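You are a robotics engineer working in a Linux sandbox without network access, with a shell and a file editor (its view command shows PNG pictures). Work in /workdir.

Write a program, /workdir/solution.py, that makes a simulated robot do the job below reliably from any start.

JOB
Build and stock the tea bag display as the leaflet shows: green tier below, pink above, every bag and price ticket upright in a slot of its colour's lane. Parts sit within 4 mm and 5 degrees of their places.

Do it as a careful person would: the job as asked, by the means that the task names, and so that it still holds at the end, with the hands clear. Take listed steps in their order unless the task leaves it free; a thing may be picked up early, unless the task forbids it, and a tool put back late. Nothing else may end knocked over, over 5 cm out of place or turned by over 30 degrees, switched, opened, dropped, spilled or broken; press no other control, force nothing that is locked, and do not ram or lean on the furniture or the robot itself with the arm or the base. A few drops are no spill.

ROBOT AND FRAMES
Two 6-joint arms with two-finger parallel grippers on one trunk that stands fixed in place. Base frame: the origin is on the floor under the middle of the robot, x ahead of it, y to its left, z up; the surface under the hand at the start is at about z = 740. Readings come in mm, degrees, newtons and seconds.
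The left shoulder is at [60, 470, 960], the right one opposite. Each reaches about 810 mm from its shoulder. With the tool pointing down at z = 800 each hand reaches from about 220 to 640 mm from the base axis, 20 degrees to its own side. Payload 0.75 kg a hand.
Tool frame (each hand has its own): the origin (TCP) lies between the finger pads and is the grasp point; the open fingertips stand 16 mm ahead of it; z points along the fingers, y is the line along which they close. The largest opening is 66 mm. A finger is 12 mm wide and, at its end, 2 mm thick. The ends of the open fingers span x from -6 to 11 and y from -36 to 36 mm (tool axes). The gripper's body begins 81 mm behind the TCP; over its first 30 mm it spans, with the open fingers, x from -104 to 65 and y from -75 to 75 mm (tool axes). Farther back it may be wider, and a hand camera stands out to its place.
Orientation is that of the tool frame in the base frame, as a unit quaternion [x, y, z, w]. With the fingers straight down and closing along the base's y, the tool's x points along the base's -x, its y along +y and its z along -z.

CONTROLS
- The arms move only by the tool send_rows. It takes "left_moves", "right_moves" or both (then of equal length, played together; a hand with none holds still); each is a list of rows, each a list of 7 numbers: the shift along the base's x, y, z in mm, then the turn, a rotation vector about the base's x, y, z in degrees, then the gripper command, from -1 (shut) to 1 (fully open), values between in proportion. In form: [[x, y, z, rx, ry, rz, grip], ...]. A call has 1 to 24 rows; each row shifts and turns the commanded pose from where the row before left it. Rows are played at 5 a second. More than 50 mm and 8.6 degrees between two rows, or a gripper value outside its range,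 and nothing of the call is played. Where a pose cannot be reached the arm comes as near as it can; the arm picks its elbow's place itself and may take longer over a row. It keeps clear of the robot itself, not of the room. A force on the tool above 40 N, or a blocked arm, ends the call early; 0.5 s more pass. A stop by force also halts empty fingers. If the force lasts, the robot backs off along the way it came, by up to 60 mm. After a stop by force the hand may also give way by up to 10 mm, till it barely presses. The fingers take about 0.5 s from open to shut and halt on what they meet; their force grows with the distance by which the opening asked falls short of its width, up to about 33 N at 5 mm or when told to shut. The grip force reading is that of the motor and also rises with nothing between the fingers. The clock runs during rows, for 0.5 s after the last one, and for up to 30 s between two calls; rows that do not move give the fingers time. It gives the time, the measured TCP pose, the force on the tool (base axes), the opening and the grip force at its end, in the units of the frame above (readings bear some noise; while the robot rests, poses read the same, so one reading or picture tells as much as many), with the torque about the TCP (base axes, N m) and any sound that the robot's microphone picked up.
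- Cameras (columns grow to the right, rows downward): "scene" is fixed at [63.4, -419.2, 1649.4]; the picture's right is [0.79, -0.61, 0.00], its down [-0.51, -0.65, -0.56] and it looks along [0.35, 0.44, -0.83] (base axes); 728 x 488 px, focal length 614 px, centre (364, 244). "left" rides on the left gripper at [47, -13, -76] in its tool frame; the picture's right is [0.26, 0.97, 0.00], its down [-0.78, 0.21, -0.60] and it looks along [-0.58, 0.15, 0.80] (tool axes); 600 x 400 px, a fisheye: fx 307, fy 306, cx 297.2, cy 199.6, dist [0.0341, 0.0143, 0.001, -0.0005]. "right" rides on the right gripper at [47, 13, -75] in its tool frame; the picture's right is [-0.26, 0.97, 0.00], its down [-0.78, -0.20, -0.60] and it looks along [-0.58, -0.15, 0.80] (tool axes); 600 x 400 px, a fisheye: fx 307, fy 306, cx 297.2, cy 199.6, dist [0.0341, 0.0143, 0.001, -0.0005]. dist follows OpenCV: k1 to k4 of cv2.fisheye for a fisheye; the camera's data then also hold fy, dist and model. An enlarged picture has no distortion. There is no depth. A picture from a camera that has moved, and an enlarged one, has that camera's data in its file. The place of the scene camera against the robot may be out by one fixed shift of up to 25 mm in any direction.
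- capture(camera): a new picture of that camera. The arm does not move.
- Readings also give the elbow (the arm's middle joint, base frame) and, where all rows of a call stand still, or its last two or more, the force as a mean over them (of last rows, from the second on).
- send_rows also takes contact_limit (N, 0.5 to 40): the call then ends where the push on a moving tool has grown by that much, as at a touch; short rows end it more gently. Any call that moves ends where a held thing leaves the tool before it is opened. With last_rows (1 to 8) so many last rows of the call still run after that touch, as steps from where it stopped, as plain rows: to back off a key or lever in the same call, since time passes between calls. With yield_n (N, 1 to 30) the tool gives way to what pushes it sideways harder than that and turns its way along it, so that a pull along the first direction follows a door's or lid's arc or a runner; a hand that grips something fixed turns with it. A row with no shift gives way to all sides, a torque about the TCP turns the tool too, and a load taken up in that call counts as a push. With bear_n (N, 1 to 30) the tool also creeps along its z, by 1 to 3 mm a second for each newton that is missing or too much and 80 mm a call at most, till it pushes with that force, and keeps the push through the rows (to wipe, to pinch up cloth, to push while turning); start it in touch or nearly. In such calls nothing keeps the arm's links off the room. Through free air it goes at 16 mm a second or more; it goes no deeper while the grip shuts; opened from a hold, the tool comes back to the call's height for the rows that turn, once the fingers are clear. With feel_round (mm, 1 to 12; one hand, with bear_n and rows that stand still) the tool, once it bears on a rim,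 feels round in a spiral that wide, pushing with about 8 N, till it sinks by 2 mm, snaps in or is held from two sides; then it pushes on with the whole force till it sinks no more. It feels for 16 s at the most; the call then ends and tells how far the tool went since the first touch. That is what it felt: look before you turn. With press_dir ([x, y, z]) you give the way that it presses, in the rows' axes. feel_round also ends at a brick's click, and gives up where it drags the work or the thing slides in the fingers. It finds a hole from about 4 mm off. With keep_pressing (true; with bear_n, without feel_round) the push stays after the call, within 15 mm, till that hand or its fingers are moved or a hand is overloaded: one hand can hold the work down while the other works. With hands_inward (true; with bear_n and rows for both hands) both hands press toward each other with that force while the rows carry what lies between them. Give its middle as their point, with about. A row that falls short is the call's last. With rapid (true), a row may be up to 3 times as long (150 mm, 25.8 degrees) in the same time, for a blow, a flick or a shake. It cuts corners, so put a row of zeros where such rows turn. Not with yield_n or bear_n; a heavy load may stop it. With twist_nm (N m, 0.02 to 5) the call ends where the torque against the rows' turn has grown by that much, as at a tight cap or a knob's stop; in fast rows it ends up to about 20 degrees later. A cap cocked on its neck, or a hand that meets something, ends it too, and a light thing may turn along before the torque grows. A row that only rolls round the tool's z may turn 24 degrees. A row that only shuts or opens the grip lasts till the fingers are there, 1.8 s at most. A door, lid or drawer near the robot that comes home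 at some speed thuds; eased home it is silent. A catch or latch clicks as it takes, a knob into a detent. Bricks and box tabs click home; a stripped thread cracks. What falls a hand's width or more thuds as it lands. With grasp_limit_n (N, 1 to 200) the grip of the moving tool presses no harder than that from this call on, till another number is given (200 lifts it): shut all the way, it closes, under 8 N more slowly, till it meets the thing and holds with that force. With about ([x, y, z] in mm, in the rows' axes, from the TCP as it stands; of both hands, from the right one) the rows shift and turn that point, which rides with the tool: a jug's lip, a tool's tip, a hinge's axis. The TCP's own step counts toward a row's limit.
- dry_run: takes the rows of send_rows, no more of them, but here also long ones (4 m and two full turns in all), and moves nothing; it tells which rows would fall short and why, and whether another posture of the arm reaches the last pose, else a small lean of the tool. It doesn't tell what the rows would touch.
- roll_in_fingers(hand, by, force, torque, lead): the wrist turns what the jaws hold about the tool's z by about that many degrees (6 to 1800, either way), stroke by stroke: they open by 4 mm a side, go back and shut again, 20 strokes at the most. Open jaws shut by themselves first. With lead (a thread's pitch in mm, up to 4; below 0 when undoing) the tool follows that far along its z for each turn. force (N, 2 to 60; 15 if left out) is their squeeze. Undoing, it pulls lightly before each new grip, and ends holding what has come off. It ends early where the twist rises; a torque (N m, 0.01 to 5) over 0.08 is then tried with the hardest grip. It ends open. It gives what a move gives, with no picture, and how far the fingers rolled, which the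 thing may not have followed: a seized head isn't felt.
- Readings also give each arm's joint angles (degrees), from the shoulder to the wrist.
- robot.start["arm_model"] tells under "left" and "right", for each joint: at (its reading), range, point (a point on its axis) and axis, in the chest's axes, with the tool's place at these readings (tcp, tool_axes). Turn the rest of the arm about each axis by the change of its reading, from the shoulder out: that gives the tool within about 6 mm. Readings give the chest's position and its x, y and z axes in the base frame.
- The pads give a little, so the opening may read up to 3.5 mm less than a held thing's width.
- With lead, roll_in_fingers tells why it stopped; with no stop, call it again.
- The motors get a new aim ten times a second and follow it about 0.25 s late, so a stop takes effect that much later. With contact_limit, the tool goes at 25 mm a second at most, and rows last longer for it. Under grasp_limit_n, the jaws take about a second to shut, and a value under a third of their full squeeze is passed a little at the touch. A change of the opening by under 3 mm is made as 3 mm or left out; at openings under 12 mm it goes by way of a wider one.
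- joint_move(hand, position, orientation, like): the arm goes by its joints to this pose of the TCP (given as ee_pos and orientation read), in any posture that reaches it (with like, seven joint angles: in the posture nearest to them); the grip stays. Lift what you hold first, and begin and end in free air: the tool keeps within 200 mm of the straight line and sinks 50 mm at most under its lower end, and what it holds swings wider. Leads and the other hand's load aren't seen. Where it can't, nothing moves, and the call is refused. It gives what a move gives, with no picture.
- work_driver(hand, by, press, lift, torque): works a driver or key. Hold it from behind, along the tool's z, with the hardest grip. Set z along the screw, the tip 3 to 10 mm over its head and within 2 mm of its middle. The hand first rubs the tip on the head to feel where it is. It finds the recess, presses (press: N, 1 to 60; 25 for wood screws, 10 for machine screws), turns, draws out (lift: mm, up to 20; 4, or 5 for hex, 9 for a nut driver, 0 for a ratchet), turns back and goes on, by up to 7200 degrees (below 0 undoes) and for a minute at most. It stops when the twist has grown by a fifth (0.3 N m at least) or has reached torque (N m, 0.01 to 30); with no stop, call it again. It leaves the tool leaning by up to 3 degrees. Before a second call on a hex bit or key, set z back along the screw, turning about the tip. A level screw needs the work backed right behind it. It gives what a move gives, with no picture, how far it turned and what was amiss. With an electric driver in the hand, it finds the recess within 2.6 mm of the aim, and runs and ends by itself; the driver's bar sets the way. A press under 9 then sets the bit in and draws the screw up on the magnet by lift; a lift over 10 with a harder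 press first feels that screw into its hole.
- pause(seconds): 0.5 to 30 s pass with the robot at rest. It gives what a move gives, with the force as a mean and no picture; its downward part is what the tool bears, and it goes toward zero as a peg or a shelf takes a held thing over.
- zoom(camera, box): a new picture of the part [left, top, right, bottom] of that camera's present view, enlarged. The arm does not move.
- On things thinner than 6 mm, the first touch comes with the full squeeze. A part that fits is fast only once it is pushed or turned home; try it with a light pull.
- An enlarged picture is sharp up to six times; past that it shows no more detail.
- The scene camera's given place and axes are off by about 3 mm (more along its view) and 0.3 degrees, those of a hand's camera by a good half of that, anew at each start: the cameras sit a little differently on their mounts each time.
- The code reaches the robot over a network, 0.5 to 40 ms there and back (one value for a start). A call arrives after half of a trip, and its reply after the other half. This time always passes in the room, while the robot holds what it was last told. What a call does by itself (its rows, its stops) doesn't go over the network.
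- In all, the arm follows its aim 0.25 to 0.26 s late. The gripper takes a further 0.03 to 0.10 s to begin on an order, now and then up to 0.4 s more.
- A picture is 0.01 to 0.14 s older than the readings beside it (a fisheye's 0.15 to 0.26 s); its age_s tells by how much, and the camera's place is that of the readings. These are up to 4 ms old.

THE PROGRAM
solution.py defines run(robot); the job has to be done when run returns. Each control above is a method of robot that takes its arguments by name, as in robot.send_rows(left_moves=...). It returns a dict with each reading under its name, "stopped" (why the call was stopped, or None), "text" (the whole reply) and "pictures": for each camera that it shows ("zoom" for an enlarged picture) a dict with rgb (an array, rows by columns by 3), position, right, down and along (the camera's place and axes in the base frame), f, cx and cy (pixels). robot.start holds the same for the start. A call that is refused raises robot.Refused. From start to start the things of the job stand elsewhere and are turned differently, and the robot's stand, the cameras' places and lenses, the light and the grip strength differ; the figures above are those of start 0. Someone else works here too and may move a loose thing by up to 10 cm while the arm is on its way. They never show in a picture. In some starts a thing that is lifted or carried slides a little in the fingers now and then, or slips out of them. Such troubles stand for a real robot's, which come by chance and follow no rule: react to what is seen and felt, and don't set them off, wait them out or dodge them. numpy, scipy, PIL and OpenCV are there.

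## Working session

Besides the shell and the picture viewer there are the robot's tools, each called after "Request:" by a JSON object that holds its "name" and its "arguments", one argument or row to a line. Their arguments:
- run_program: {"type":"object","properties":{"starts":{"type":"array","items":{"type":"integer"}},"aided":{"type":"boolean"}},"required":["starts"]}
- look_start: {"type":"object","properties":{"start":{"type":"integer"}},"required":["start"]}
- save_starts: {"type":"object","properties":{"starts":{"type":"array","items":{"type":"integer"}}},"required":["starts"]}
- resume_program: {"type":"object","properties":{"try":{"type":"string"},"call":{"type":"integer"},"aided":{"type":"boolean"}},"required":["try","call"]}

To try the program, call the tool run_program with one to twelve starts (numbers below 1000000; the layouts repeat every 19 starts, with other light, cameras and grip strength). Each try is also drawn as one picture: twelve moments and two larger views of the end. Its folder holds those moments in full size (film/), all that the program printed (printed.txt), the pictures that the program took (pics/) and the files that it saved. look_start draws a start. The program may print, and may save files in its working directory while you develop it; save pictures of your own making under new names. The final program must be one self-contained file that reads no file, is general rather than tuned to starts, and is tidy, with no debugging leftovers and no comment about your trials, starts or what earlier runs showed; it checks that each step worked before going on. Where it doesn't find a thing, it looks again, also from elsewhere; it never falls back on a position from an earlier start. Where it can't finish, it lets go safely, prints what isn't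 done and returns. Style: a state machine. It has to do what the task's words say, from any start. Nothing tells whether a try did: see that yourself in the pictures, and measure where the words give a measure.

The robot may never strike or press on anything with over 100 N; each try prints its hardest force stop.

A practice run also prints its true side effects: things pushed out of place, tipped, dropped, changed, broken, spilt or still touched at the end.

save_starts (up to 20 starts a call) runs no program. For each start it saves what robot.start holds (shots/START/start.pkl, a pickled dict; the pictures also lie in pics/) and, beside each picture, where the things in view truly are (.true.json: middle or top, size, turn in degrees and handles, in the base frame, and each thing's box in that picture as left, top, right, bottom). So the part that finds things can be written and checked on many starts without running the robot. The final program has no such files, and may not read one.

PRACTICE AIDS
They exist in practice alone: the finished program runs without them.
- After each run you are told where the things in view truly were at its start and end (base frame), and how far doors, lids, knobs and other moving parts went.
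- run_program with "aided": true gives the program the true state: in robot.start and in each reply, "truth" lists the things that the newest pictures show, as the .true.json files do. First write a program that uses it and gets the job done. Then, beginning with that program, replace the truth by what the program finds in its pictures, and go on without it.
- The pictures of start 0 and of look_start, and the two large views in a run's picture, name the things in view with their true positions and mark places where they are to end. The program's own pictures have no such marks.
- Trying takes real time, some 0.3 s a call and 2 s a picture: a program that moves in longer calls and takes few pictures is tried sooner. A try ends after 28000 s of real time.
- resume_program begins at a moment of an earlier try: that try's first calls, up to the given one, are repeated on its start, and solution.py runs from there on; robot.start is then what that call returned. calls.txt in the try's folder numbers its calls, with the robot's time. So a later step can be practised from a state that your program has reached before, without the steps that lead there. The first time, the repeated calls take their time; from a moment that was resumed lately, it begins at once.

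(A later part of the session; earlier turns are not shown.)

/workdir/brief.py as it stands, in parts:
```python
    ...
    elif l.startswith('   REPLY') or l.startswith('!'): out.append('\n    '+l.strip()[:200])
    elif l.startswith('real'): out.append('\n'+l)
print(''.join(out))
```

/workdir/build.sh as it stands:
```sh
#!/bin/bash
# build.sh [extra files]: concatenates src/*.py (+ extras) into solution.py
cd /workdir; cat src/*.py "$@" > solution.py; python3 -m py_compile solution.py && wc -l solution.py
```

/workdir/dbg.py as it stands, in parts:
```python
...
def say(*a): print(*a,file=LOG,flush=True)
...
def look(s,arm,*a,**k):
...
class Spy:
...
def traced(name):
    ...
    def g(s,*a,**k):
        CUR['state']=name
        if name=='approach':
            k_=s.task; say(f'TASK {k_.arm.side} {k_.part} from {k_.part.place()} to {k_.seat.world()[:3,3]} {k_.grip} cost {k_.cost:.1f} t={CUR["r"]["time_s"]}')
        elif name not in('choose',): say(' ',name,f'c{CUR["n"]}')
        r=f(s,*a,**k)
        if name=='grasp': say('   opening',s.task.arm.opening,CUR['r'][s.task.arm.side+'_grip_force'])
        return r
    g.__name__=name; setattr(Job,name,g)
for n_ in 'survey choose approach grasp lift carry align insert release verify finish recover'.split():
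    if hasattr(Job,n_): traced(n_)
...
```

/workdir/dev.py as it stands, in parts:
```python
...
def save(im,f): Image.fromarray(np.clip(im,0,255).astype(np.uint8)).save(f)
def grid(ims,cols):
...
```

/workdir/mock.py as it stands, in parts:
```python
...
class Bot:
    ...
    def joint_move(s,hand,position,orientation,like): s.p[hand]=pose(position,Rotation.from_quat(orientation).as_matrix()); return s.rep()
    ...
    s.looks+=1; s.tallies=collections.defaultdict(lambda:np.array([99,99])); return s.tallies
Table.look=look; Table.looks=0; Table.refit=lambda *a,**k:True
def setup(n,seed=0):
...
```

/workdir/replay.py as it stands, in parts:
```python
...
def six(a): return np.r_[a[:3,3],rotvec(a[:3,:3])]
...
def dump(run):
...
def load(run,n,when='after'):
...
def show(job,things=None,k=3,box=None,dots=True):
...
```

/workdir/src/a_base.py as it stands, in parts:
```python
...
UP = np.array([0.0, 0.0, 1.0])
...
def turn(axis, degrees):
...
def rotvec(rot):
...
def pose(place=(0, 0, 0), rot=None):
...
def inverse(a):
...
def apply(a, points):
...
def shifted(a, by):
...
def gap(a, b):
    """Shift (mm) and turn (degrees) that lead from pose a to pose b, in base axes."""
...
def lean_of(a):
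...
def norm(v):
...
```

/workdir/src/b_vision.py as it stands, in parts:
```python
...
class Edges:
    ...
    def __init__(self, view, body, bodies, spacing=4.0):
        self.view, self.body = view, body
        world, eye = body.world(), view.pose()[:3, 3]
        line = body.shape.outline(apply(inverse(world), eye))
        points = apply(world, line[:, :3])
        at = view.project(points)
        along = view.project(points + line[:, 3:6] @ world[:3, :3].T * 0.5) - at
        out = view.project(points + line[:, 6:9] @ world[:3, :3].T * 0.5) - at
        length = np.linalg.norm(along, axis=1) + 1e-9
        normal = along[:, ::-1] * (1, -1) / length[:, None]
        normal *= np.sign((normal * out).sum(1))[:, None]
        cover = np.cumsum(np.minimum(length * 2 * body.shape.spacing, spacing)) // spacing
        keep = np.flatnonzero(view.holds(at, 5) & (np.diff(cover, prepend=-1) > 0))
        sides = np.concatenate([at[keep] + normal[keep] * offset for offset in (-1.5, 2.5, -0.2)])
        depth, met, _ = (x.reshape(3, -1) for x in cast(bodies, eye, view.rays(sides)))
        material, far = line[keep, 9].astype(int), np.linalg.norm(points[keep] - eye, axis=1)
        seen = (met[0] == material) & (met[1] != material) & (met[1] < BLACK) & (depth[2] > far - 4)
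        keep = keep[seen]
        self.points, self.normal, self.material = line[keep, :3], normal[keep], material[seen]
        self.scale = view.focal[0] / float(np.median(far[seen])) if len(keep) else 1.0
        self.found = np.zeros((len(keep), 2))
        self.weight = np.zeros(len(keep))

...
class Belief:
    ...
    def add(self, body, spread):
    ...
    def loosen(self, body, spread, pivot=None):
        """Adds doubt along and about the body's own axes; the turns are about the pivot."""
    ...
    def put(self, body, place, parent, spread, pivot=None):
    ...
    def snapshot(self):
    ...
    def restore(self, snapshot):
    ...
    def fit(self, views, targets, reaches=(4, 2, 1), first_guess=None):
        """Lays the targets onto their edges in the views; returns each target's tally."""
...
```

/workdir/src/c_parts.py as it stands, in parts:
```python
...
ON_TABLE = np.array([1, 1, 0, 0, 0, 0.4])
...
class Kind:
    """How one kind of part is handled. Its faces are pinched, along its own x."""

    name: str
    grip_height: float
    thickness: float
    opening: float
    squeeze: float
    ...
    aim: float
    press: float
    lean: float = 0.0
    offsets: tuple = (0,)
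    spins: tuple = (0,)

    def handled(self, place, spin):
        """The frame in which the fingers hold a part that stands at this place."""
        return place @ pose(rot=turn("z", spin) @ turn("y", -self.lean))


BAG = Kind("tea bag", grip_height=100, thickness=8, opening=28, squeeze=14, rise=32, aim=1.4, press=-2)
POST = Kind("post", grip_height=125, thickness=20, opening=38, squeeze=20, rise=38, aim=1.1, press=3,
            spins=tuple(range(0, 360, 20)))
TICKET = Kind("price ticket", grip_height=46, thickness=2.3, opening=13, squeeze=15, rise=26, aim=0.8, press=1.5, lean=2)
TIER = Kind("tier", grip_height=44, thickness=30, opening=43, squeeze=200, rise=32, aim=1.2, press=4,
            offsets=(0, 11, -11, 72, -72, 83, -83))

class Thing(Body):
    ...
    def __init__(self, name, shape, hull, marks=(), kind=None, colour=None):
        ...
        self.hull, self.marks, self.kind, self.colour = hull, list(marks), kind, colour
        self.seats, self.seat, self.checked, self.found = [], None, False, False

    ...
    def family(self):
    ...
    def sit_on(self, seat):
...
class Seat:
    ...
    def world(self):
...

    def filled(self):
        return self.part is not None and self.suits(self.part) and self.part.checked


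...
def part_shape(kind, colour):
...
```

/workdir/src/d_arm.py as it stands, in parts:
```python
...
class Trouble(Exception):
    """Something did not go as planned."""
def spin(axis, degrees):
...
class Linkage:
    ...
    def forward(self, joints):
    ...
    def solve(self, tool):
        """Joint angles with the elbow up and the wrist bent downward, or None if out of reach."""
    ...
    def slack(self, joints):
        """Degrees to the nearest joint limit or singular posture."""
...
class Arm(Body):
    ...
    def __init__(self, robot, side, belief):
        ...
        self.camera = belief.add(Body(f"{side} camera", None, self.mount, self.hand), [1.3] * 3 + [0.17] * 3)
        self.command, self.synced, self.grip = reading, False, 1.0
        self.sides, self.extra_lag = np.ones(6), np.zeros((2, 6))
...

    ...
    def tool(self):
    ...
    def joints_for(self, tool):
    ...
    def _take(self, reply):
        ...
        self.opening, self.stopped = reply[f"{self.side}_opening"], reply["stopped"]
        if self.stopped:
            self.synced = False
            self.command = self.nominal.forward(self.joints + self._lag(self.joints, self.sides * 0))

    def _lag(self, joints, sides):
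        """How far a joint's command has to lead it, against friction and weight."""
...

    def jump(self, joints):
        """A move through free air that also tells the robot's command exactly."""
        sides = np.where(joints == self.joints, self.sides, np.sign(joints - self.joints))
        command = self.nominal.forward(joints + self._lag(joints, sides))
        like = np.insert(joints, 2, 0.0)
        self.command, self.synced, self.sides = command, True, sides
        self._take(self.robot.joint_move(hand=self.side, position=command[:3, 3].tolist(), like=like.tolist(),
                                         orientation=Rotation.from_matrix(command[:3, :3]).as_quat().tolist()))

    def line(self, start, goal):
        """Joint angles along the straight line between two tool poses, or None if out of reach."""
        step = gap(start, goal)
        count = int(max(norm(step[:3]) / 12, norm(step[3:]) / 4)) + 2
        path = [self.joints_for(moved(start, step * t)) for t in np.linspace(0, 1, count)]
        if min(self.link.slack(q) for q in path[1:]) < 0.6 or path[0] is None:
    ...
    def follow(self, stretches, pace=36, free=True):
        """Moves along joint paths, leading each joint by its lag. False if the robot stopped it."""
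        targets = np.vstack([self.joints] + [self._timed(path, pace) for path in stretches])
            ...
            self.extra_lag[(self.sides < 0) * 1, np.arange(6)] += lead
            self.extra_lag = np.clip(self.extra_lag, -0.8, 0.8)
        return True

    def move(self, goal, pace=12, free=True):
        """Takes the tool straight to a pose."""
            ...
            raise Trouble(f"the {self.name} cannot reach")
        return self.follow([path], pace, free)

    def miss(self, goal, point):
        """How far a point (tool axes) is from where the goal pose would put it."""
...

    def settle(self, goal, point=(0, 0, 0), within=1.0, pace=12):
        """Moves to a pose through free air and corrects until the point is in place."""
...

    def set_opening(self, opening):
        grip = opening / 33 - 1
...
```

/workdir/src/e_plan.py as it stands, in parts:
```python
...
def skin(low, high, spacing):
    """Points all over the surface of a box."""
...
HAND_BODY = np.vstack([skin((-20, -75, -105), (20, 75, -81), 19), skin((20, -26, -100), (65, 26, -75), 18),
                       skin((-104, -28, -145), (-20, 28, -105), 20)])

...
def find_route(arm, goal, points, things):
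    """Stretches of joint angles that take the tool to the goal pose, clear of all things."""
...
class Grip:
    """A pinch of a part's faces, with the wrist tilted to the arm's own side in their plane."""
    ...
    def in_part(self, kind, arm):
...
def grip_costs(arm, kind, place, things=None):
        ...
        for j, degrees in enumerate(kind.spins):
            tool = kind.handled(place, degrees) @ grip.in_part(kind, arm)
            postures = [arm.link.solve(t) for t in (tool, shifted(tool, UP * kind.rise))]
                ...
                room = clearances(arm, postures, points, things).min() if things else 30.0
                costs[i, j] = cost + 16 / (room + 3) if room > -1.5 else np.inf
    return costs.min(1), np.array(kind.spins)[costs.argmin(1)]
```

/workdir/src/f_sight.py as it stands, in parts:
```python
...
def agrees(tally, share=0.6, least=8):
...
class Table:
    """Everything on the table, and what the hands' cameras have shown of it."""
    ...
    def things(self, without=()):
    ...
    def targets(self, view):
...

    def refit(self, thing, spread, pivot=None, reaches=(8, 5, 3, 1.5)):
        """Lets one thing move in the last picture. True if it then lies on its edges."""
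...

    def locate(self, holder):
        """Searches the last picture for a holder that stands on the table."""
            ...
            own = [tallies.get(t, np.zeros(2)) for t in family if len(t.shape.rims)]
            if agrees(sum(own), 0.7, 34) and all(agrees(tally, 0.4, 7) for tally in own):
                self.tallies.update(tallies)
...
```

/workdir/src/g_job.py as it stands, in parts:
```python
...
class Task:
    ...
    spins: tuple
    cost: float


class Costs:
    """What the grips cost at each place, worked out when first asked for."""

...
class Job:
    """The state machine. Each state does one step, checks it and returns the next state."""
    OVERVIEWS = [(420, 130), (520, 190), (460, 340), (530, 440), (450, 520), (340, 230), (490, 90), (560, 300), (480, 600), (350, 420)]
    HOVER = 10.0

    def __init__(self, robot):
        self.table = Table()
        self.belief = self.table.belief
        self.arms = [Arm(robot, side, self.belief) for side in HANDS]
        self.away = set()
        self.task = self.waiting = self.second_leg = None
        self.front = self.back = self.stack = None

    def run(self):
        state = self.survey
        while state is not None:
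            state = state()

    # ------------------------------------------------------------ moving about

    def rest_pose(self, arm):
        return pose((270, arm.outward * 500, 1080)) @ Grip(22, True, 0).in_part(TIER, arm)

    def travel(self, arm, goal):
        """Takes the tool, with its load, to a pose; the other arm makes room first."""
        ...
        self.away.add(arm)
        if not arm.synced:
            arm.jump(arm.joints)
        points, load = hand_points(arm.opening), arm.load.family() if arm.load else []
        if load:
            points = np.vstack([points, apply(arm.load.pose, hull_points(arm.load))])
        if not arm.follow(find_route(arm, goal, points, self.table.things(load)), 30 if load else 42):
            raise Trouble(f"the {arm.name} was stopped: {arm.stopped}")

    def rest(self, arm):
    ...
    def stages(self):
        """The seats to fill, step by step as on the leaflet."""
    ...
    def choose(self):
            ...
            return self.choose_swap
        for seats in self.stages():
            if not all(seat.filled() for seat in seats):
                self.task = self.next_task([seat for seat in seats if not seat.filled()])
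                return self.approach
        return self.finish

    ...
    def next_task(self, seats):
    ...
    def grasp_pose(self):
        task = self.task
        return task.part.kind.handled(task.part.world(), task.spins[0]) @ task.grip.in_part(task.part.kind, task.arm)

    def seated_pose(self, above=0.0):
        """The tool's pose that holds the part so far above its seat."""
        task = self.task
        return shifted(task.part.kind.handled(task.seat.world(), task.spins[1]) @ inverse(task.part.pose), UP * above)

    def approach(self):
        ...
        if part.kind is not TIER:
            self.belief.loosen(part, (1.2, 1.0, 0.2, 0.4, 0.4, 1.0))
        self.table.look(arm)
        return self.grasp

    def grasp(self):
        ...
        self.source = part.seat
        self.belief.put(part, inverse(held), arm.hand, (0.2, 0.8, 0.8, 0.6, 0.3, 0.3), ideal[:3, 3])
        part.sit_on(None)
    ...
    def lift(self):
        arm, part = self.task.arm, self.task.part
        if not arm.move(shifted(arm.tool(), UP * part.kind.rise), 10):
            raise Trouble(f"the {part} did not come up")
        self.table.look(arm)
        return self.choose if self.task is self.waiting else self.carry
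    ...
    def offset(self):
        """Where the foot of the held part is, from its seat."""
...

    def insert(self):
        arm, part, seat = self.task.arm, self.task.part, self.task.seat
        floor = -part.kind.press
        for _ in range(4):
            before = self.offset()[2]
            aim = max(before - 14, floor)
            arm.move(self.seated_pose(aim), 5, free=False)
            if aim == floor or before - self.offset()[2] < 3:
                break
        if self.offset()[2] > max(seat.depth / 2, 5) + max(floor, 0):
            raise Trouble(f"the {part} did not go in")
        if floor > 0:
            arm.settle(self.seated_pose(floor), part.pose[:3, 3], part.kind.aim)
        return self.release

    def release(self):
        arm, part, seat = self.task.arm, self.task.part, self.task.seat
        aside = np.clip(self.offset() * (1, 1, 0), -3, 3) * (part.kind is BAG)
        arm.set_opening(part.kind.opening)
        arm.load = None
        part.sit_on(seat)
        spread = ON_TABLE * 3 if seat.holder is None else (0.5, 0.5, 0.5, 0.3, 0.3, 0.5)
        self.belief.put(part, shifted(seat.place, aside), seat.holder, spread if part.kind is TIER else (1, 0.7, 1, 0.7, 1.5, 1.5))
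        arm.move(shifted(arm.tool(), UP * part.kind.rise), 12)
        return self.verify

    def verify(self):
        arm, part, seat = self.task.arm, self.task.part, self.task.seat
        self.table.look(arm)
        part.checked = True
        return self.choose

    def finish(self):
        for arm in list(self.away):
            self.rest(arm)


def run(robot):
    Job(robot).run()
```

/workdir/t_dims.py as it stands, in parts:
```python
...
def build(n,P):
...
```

View /tmp/m.png

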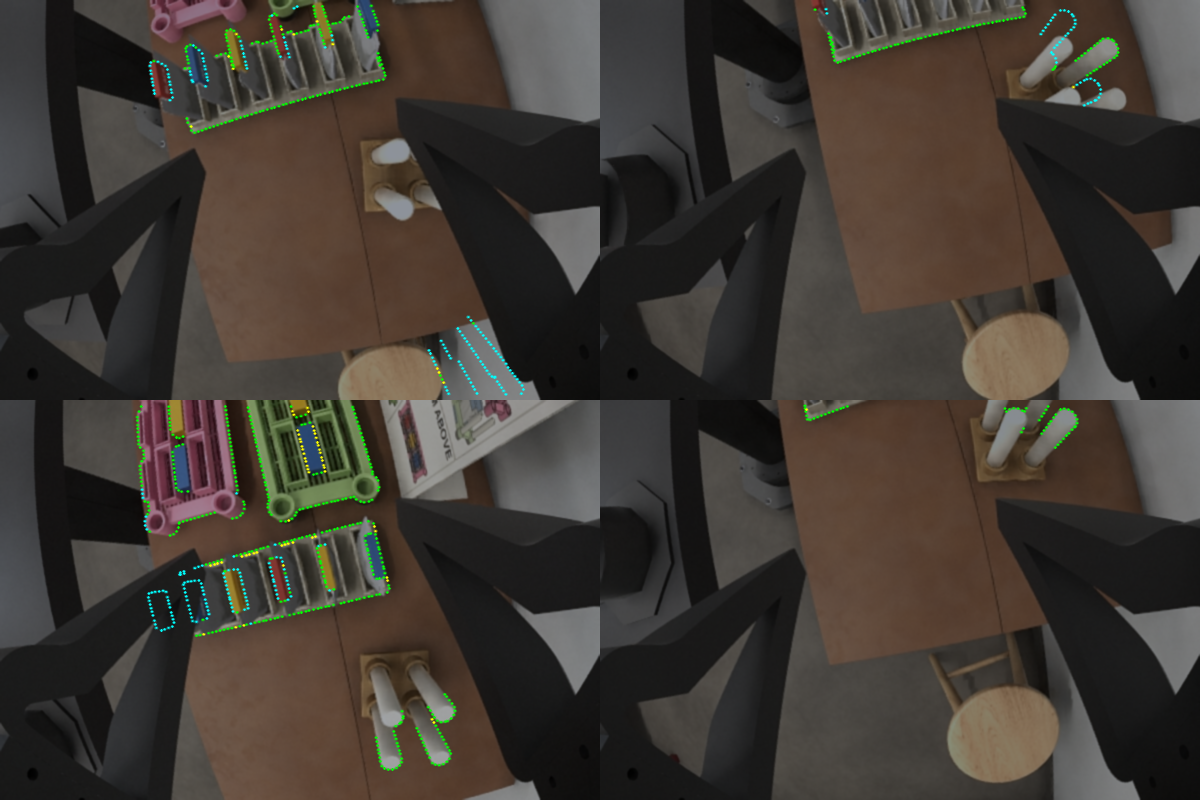

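```bash
cd /workdir; sed -i 's/for offset in (-1.5, 2.5, -0.2)\])/for offset in (-1.5, 2.5, 0.2)])/' src/b_vision.py; cat > /tmp/a.py <<'E'
from replay import *
ims=[]
for run,ns in (('017_start0',(92,96,100)),('017_start1',(90,94,98))):
  for n in ns:
    job,arm,part=load(run,n); t=job.table
    tk=[p for p in t.parts if p.kind is TICKET and p.parent is t.pink]
    for p in tk: t.belief.loosen(p,(0.5,0.5,0.5,0.5,4,2))
    r=t.belief.fit([t.view],t.targets(t.view),(4,2,1.5))
    print(run,n,[(p.colour,six(p.pose)[[0,2,4,5]],r.get(p)) for p in tk])
    ims.append(show(job,tk,k=2,box=(180,20,480,320)))
save(grid(ims,3),'/tmp/m.png')
E
./py /tmp/a.py | cut -c1-260
```

```text
017_start0 92 [('blue', array([-58.24,  29.06,  -0.19,  -0.35]), array([29, 32]))]
017_start0 96 [('blue', array([-58.34,  29.03,  -0.13,  -0.34]), array([0, 0])), ('red', array([-57.57,  29.01,   3.12,  -0.42]), array([23, 23]))]
017_start0 100 [('blue', array([-58.32,  29.08,  -1.6 ,  -0.26]), array([4, 8])), ('red', array([-56.89,  28.93,   4.43,   0.12]), array([33, 36])), ('yellow', array([-57.51,  28.98,   1.49,  -0.79]), array([24, 33]))]
017_start1 90 [('blue', array([-58.88,  29.06,  -0.85,  -1.38]), array([29, 31]))]
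017_start1 94 [('blue', array([-58.83,  29.07,  -0.79,  -0.9 ]), array([0, 0])), ('red', array([-58.57,  29.08,  -0.21,  -0.58]), array([30, 34]))]
017_start1 98 [('blue', array([-58.86,  29.07,  -0.27,  -0.85]), array([4, 5])), ('red', array([-58.69,  29.12,  -0.48,  -1.65]), array([26, 32])), ('yellow', array([-58.46,  29.16,  -0.6 ,  -0.74]), array([33, 33]))]
```

View /tmp/m.png

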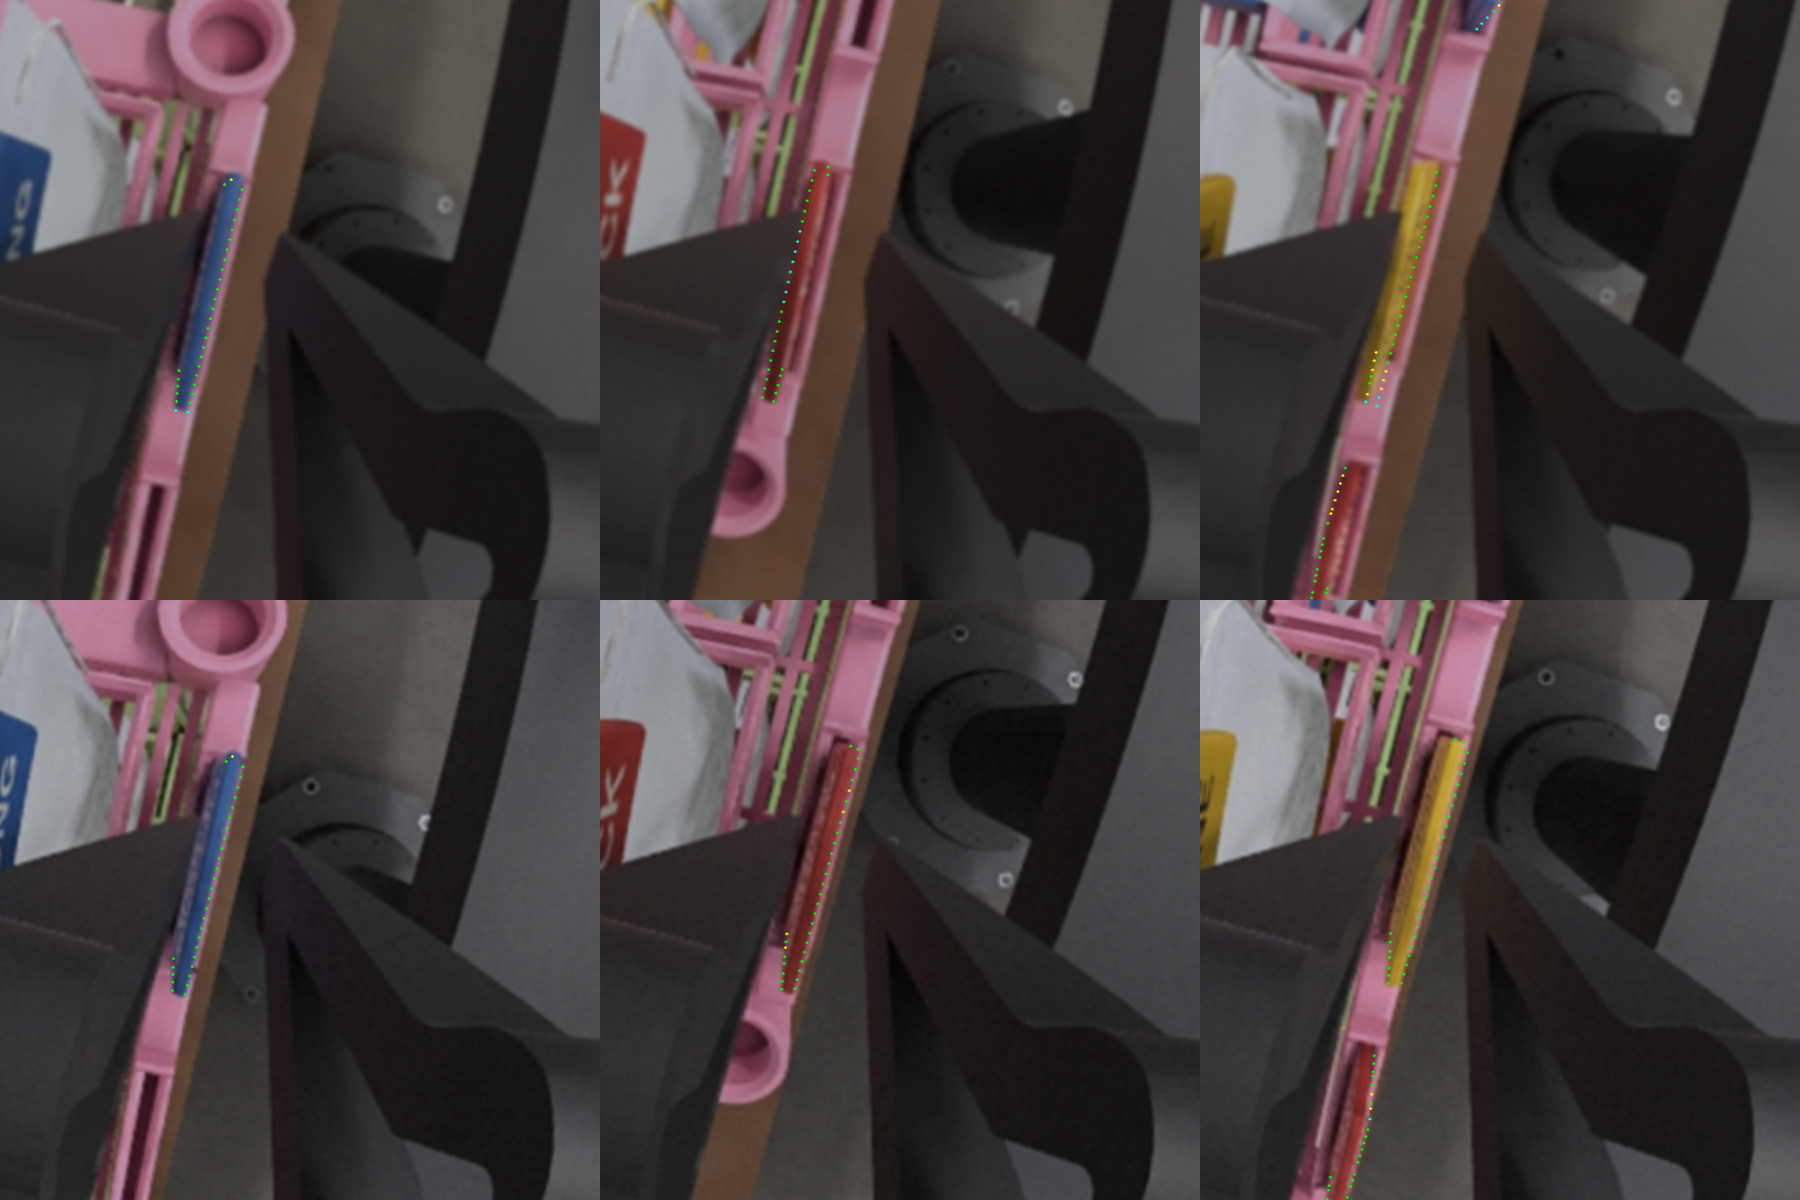

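```bash
cd /workdir; df -h . | tail -1; du -sh runs
python3 - <<'E'
def sub(f,a,b,n=1):
    s=open(f).read(); assert a in s,(f,a); open(f,'w').write(s.replace(a,b,n))
f='src/d_arm.py'
s=open(f).read()
i,j=s.index('    def jump'),s.index('    def line')
s=s[:i]+'''    def jump(self, joints):
        """A move by the joints through free air."""
        self.sides = np.sign(joints - self.joints)
        self.command = self.nominal.forward(joints + self._lag(joints, self.sides))
        self.sync()

    def sync(self):
        """Rows are relative, so the robot's command drifts; this sets it outright."""
        place, rot = self.command[:3, 3], Rotation.from_matrix(self.command[:3, :3])
        like = np.insert(self.nominal.solve(self.command), 2, 0.0)
        self._take(self.robot.joint_move(hand=self.side, position=place.tolist(), orientation=rot.as_quat().tolist(),
                                         like=like.tolist()))

'''+s[j:]
s=s.replace("self.command, self.synced, self.grip = reading, False, 1.0","self.command, self.grip, self.stopped = reading, 1.0, None")
s=s.replace("            self.synced = False\n","")
i,j=s.index('    def settle'),s.index('    def set_opening')
s=s[:i]+'''    def settle(self, goal, point=(0, 0, 0), within=1.0, tries=6):
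        """Moves to a pose through free air and corrects until the point is in place."""
        for tried in range(tries):
            allowed = within * (1 + 0.12 * tried)
            if norm(self.miss(goal, point) * (1, 1, 0.3)) < allowed and norm(gap(self.tool(), goal)[3:]) < allowed:
                return
            self.move(goal)

'''+s[j:]
s=s.replace('''            if self.stopped:
                return False
''','''            if self.stopped:
                raise Trouble(f"the {self.name} was stopped: {self.stopped}")
''').replace('''0.8, 0.8)
        return True
''','''0.8, 0.8)
''').replace("        return self.follow([path], pace, free)","        self.follow([path], pace, free)").replace(' False if the robot stopped it."""','"""')
open(f,'w').write(s)

f='src/e_plan.py'
sub(f,"skin((-104, -28, -145), (-20, 28, -105), 20)])","skin((-106, -28, -150), (-20, 28, -103), 20), skin((-119, -28, -150), (-106, 28, -114), 19)])")
sub(f,"16 / (room + 3) if room > -1.5 else np.inf","16 / (room + 1 - kind.room) if room > kind.room else np.inf")
f='src/c_parts.py'
sub(f,"    lean: float = 0.0\n","    room: float = 2.5\n")
sub(f,'''
    def handled(self, place, spin):
        """The frame in which the fingers hold a part that stands at this place."""
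        return place @ pose(rot=turn("z", spin) @ turn("y", -self.lean))
''','')
sub(f,"opening=13, squeeze=15, rise=26, aim=0.8, press=1.5, lean=2)","opening=9.5, squeeze=15, rise=26, aim=0.7, press=1, room=-4)")
sub(f,"self.seats, self.seat, self.checked, self.found = [], None, False, False","self.seats, self.seat, self.checked, self.found, self.redone = [], None, False, False, 0")
sub('src/e_plan.py',"kind.handled(place, degrees) @",'place @ pose(rot=spin("z", degrees)) @')

f='src/f_sight.py'
s=open(f).read()
i,j=s.index('    def refit'),s.index('    def locate')
s=s[:i]+'''    def refit(self, thing, spread, guesses=(np.zeros(6),), pivot=None, reaches=(4, 2, 1.5)):
        """Lets one thing move in the last picture, from each guess. True if it then lies on its edges."""
        before, fits = self.belief.snapshot(), []
        for guess in guesses:
            self.belief.loosen(thing, spread, pivot)
            state = np.zeros(len(self.belief.cov))
            state[thing.columns] = guess
            tally = sum(self.belief.fit([self.view], thing.family(), reaches, state).values())
            if agrees(tally):
                fits.append((2 * tally[0] - tally[1] + 20 * tally[0] / tally[1], tally, self.belief.snapshot()))
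            self.belief.restore(before)
        if fits:
            _, self.tallies[thing], after = max(fits, key=lambda fit: fit[0])
            self.belief.restore(after)
        return bool(fits)

    def recheck(self, part):
        """Measures anew, in the last picture, how a part stands in its seat."""
        leans = (0, 5, -5) if part.kind is TICKET else (0,)
        guesses = [np.array([0, 0, 0, 0, lean - rotvec(part.pose[:3, :3])[1], 0]) for lean in leans]
        return self.refit(part, part.kind.play, guesses)

'''+s[j:]
s=s.replace("all(agrees(tally, 0.4, 7) for tally in own)","all(agrees(tally, 0.4, 4) for tally in own)")
open(f,'w').write(s)
f='src/c_parts.py'
sub(f,"    press: float\n","    press: float\n    play: tuple\n")
sub(f,"aim=1.4, press=-2)","aim=1.4, press=-2,\n           play=(1.2, 1.0, 0.5, 0.4, 0.8, 1.5))")
sub(f,"press=3,\n            spins","press=3,\n            play=(0.3, 0.3, 0.5, 0.7, 0.7, 0), spins")
sub(f,"press=1, room=-4)","press=1,\n              play=(0.3, 0.5, 0.5, 0.3, 4, 1.2), room=-4)")
sub(f,"press=4,\n            offsets","press=4,\n            play=(1, 1, 0.7, 0.3, 0.3, 0.4), offsets")
sub(f,'''    def filled(self):''','''    def errors(self):
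        """How far (mm, degrees) the part's middle is from where it should be."""
        off, middle = inverse(self.world()) @ self.part.world(), self.part.hull.middle
        return norm(apply(off, middle) - middle), lean_of(off) if self.kind is POST else norm(rotvec(off[:3, :3]))

    def holds_well(self):
        shift, angle = self.errors()
        return shift < 12 if self.holder is None else shift < 3.3 and angle < 4

    def filled(self):''')

f='src/g_job.py'
s=open(f).read()
s=s.replace('''    cost: float


class Costs''','''    cost: float
    jams: int = 0


class Costs''')
s=s.replace('''            state = state()

''','''            try:
                state = state()
            except (Trouble, self.robot.Refused) as trouble:
                print(f"Setback: {trouble}")
                self.setbacks += 1
                state = self.recover if self.setbacks < self.PATIENCE else None

''',1)
s=s.replace('''    HOVER = 10.0
''','''    HOVER = 10.0
    PATIENCE = 6
    NUDGES = np.array([(0, 0, 0), (0, 0, 0), (0, 1.5, 0), (0, -1.5, 0), (1.5, 0, 0), (-1.5, 0, 0)])
''')
s=s.replace('''        self.table = Table()
''','''        self.robot, self.table = robot, Table()
''')
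s=s.replace('''        self.away = set()
''','''        self.away, self.inspected, self.setbacks = set(), set(), 0
''')
s=s.replace('''        if not arm.synced:
            arm.jump(arm.joints)
''','''        arm.sync()
''')
s=s.replace('''        if not arm.follow(find_route(arm, goal, points, self.table.things(load)), 30 if load else 42):
            raise Trouble(f"the {arm.name} was stopped: {arm.stopped}")
''','''        arm.follow(find_route(arm, goal, points, self.table.things(load)), 30 if load else 42)
''')
s=s.replace('''        for seats in self.stages():
            if not all(seat.filled() for seat in seats):
                self.task = self.next_task([seat for seat in seats if not seat.filled()])
                return self.approach
''','''        for step, seats in enumerate(self.stages()):
            if not all(seat.filled() for seat in seats):
                self.inspected.discard(step)
                self.task = self.next_task([seat for seat in seats if not seat.filled()])
                return self.approach
            if step in self.INSPECTIONS and step not in self.inspected:
                self.inspected.add(step)
                return functools.partial(self.inspect, *self.INSPECTIONS[step])
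''')
s=s.replace('''    PATIENCE = 6
''','''    PATIENCE = 6
    INSPECTIONS = {1: ("green", 0), 4: ("pink", -50)}
''')
s=s.replace("task.part.kind.handled(task.part.world(), task.spins[0]) @",'task.part.world() @ pose(rot=spin("z", task.spins[0])) @')
s=s.replace('''        return shifted(task.part.kind.handled(task.seat.world(), task.spins[1]) @ inverse(task.part.pose), UP * above)''',
'''        place = task.seat.world() @ pose(self.NUDGES[task.jams] + UP * above, spin("z", task.spins[1] + twist))
        return place @ inverse(task.part.pose)''').replace("def seated_pose(self, above=0.0):","def seated_pose(self, above=0.0, twist=0.0):")
s=s.replace('''            self.belief.loosen(part, (1.2, 1.0, 0.2, 0.4, 0.4, 1.0))
        self.table.look(arm)
''','''            self.belief.loosen(part, (1.2, 1.0, 0.2, 0.4, 0.4, 1.0))
        self.table.look(arm)
''')
s=s.replace('''(0.2, 0.8, 0.8, 0.6, 0.3, 0.3), ideal''','''(0.2, 0.5, 0.5, 0.5, 0.3, 0.3), ideal''')
s=s.replace('''        if not arm.move(shifted(arm.tool(), UP * part.kind.rise), 10):
            raise Trouble(f"the {part} did not come up")
''','''        arm.move(shifted(arm.tool(), UP * part.kind.rise), 10)
''')
i=s.index('    def insert')
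s=s[:i]+'''    def insert(self):
        arm, part, seat = self.task.arm, self.task.part, self.task.seat
        floor = -part.kind.press
        twist = {"red": 0, "yellow": 1.3, "blue": 2.4}[part.colour] if part.kind is TICKET else 0
        for _ in range(4):
            before = self.offset()[2]
            aim = max(before - 12, floor)
            arm.move(self.seated_pose(aim, twist * (aim == floor)), 5, free=False)
            if aim == floor or before - self.offset()[2] < 3:
                break
        if self.offset()[2] > max(seat.depth / 2, 5) + max(floor, 0):
            return self.unjam
        if floor > 0:
            arm.settle(self.seated_pose(floor), part.pose[:3, 3], part.kind.aim)
        return self.release

    def unjam(self):
        task = self.task
        task.arm.move(self.seated_pose(task.seat.depth + self.HOVER))
        if task.jams + 1 == len(self.NUDGES):
            raise Trouble(f"the {task.part} does not go in")
        task.jams += 1
        self.belief.loosen(task.part, (0, 1, 1, 1.5, 0, 0), UP * task.part.kind.grip_height)
        self.belief.loosen(task.seat.holder or self.table.green, ON_TABLE)
        return self.align

    def release(self):
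        arm, part, seat = self.task.arm, self.task.part, self.task.seat
        aside = np.clip(self.offset() * (1, 1, 0), -3, 3) * (part.kind is BAG)
        arm.set_opening(part.kind.opening)
        arm.load = None
        part.sit_on(seat)
        spread = ON_TABLE * 3 if seat.holder is None else np.multiply(part.kind.play, 0.5)
        self.belief.put(part, shifted(seat.place, aside), seat.holder, spread)
        arm.move(shifted(arm.tool(), UP * part.kind.rise), 12)
        return self.verify

    def verify(self):
        arm, part, seat = self.task.arm, self.task.part, self.task.seat
        self.table.look(arm)
        if seat.holder is not None:
            self.table.recheck(part)
        self.judge(seat)
        return self.choose

    def judge(self, seat):
        part = seat.part
        part.checked = seat.holds_well() or part.redone >= 4
        part.redone += not part.checked

    def inspect(self, colour, x):
        """Looks over a stocked tier with both hands; what is out of place gets set again."""
        tier = getattr(self.table, colour)
        for arm in sorted(self.arms, key=lambda arm: arm not in self.away):
            arm.set_opening(arm.opening if arm in self.away else 66)
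            goals = [tier.world() @ pose((x, arm.outward * y, 180 - TIER.grip_height)) @ Grip(tilt, True, 0).in_part(TIER, arm)
                     for y in (30, 70, 110) for tilt in (28, 36, 44)]
            self.travel(arm, next((goal for goal in goals if arm.link.slack(arm.joints_for(goal)) > 3), goals[-1]))
            arm.set_opening(66)
            self.table.look(arm)
            for seat in tier.seats:
                if seat.part is not None and seat.part.checked and self.table.recheck(seat.part):
                    self.judge(seat)
        return self.choose

    def recover(self):
        if self.task is None:
            return None
        arm, part = self.task.arm, self.task.part
        if arm.load is not None:
            return None
        arm.set_opening(part.kind.opening)
        arm.move(shifted(arm.tool(), UP * part.kind.rise))
        self.table.look(arm)
        return self.choose

    def finish(self):
        for arm in list(self.away):
            self.rest(arm)


def run(robot):
    Job(robot).run()
'''
s=s.replace("            arm.set_opening(arm.opening if arm in self.away else 66)\n","")
open(f,'w').write(s)

f='dbg.py'
s=open(f).read()
s=s.replace("""        if name=='approach':
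            k_""","""        if name in('approach','carry','align','recover','inspect','verify'): snap(s,name)
        if name=='approach':
            k_""")
s=s.replace("""        r=f(s,*a,**k)
        if name=='grasp'""","""        try: r=f(s,*a,**k)
        except Exception as e: say('!'+repr(e)[:300]); raise
        if name=='grasp'""")
s=s.replace("release verify finish recover'","release verify finish recover unjam inspect search'")
i=s.index('def run(robot)')
s=s[:i]+'''_judge=Job.judge
def judge(s,seat):
    _judge(s,seat); p=seat.part; e=seat.errors()
    if not p.checked or p.kind is TICKET or e[0]>2.7: say(f'   judge {p} {six(inverse(seat.world())@p.world())} {s.table.tallies[p]} err {e[0]:.1f} {e[1]:.1f}','' if p.checked else 'REDO')
Job.judge=judge
import sys,types,io,zlib,base64
def module():
    m=types.ModuleType(__name__); m.__dict__.update(globals()); sys.modules[__name__]=m
class Pk(pickle.Pickler):
    def persistent_id(s,o):
        if isinstance(o,Kind): return ('kind',o.name)
        if isinstance(o,Spy): return ('robot',0)
        if isinstance(o,(View,Edges,Shape,collections.defaultdict,types.MethodType)): return ('none',0)
        if isinstance(o,np.ndarray) and o.size>10000: return ('f32',o.astype(np.float32).tobytes(),o.shape)
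class Un(pickle.Unpickler):
    def persistent_load(s,k):
        return {x.name:x for x in(BAG,POST,TICKET,TIER)}[k[1]] if k[0]=='kind' else s.robot if k[0]=='robot' else np.frombuffer(k[1],np.float32).reshape(k[2]).astype(float) if k[0]=='f32' else None
def snap(job,name):
    module(); b=io.BytesIO(); Pk(b).dump(job); DUMP.setdefault('snaps',[]).append((CUR['n'],name,zlib.compress(b.getvalue(),1)))
def unsnap(data,robot):
    module(); u=Un(io.BytesIO(zlib.decompress(data))); u.robot=robot; job=u.load(); t=job.table; t0=Table()
    for a,b in zip(t.holders+t.parts+[t.leaflet],t0.holders+t0.parts+[t0.leaflet]):
        a.hull,a.shape,a.marks=b.hull,b.shape,b.marks
        for k,v in b.__dict__.items(): a.__dict__.setdefault(k,v)
        if a.kind in(BAG,TICKET) and a.colour: a.shape=part_shape(a.kind,a.colour)
    return job
def run(robot):
    t0=time.time(); DUMP['start']={k:v for k,v in robot.start.items()}; spy=Spy(robot)
    if 'RESUME' in globals():
        n,name,data,DUMP['start']=pickle.loads(base64.b64decode(RESUME)); job=unsnap(data,spy); CUR['n']=n; CUR['r']=robot.start
        for k,v in EXTRA.items(): job.__dict__.setdefault(k,v)
        first=lambda:getattr(job,name)
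    else: job=Job(spy); first=None
    CUR['job']=job
    try: job.run(first()) if first else job.run()
    except Exception as e:
        say('!'+repr(e)); say('#'+traceback.format_exc().replace('\\n','\\n#')); print('EXC',CUR['state'],repr(e))
    try:
        if CUR['state']!='finish': robot.pause(seconds=1); robot.capture(camera='scene'); robot.capture(camera=job.task.arm.side)
    except Exception: pass
    for a in job.arms: say(a.side,np.array2string(a.link.errors,precision=2),six(inverse(a.mount)@a.camera.pose),np.array2string(a.extra_lag.ravel(),precision=2))
    say('real',time.time()-t0,'cpu',time.process_time()); pickle.dump(DUMP,open('dump.pkl','wb'))
'''
open(f,'w').write(s)
sub('src/g_job.py','''    def run(self):
        state = self.survey
''','''    def run(self, state=None):
        state = state or self.survey
''')
s=open('brief.py').read()
s=s.replace("    elif l.startswith('real')","    elif l.startswith('   judge'): out.append(' J:'+re.sub(r'\\s+',' ',l[9:]).replace(' price ticket','T').replace(' tea bag',''))\n    elif l.startswith('real')")
open('brief.py','w').write(s)
sub('mock.py',"Table.refit=lambda *a,**k:True","Table.refit=lambda *a,**k:True; Table.recheck=lambda *a,**k:True")
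E
cat > resume.py <<'E'
"""resume.py RUN CALL [state] [EXTRA]: builds a dev solution that starts from the snapshot at/after that call"""
import sys,pickle,base64,os
D=pickle.load(open(f'runs/{sys.argv[1]}/dump.pkl','rb')); c=int(sys.argv[2])
n,name,data=next(s for s in D['snaps'] if s[0]>=c)
st={k:v for k,v in D['start'].items() if k!='truth'}; st['pictures']={h:dict(st['pictures'][h],rgb=st['pictures'][h]['rgb'][::8,::8].copy()) for h in('left','right')}
name=sys.argv[3] if len(sys.argv)>3 else name
open('/tmp/res.py','w').write(f"\nRESUME={base64.b64encode(pickle.dumps((n,name,data,st))).decode()!r}\nEXTRA={sys.argv[4] if len(sys.argv)>4 else '{}'}\n")
os.system('./build.sh dbg.py /tmp/res.py '+os.environ.get('MORE','')); print('call',n,name)
E
(./py mock.py 0 10 15 > o1.txt 2>&1 & ./py mock.py 7 17 12 > o2.txt 2>&1; wait); cat o1.txt o2.txt | cut -c1-360; head -5 runs/017_start0/calls.txt; grep -c . runs/017_start0/calls.txt
```

```text
/dev/vda        252G  2.2G   79G   3% /
739M	runs
0 24 41s calls 424 rows 3589 [365.  30.] Rp:15(3) Lg:22(4) Lp:22(4) Lb:22(4) Rr:34(6) Ry:15(4) Rr:22(5) Ry:15(4) Lb:15(4) Rp:28(3) Lp:28(3) Rp:22(2) Rp:40(5) Rp:22(2) Lp:22(3) Lr:15(4) Ly:22(3) Rb:22(3) Rb:15(3) Ly:15(4) Lr:15(3) Lb:22(6) Lr:15(6) Ly:15(6)
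10 23 30s calls 371 rows 3209 [424. -35.] Lp:22(3) Rg:28vo-72(26) Rp:40o-11(10) Lb:45(10) Rr:28(5) Ry:15(4) Rr:22(4) Lb:34(6) Ly:22(4) Rp:40(8) Rp:15(2) Rp:34(4) Rp:22(2) Rp:40o-11(9) Ry:28(4) Rb:22(3) Lr:28(3) Ly:28(5) Lr:22(4) Rb:15(3) Lb:34(8) Lr:0(inf) !!! approach the red price ticket or its place is out of reach
15 24 38s calls 420 rows 3622 [360. -98.] Lp:22(4) Rg:15(3) Rp:15(3) Rr:15(4) Ry:15(4) Rb:15(3) Lb:40(8) Ly:22(4) Lr:8(4) Rp:28(5) Rp:8(3) Rp:22(3) Rp:22(2) Rp:15(3) Lb*:22(3) Rb:22(3) Rb:15(4) Ry:15(4) Lr:28(4) Ly:34(5) Rr:15(3) Lb:45(15) Ly:28(7) Lr:15(6)
7 25 47s calls 444 rows 3831 [353.  76.] Rp:22(3) Lg:15(4) Lp:15(3) Lr:15(4) Lb:15(4) Ry:22(4) Rr:34v(10) Ry:15(4) Lb:15(4) Rp:22(3) Lp:22(3) Rp:15(2) Lp:22(2) Rp:15(2) Rp:15(2) Lp:15(3) Ly:15(3) Lr:15(3) Rb:22(3) Rr:45(11) Rb:22(4) Ly:15(3) Lb:15(6) Lr:15(6) Ly:15(6)
17 26 47s calls 455 rows 3896 [349.  97.] Rp:22(3) Lg:15(4) Lp:15(3) Lb:15(4) Lr:15(4) Ry:28(4) Rr:40(7) Ry:22(4) Rb:8(4) Rp:22(4) Lp:22(2) Rp:15(2) Lp:22(2) Rp:22(2) Rp:15(2) Lp:15(3) Ly:15(4) Rr*:22(3) Lr:15(3) Lr:15(3) Rb:34(4) Lb:15(4) Ly:15(3) Ly:15(6) Lb:22(6) Lr:15(6)
12 23 38s calls 410 rows 3462 [370. -44.] Lp:15(3) Rg:22(4) Rp:22(4) Lb:40(6) Ly:22(4) Rr:22(4) Rr:15(4) Lb:28(6) Ly:15(5) Rp:34(4) Rp:15(3) Rp:28(3) Rp:22(2) Rp:28(4) Rb:15(4) Ry:22(3) Lr:22(3) Lr:15(4) Ry:15(4) Rb:15(3) Lb:34(10) Lr:8(7) Ly:15(7)
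1 2.3 s joint_move
2 4.5 s joint_move
3 9.3 s send_rows
4 9.3 s capture
5 14.2 s send_rows
475
```

```bash
cd /workdir
./build.sh dbg.py
```

```text
1729 solution.py
```

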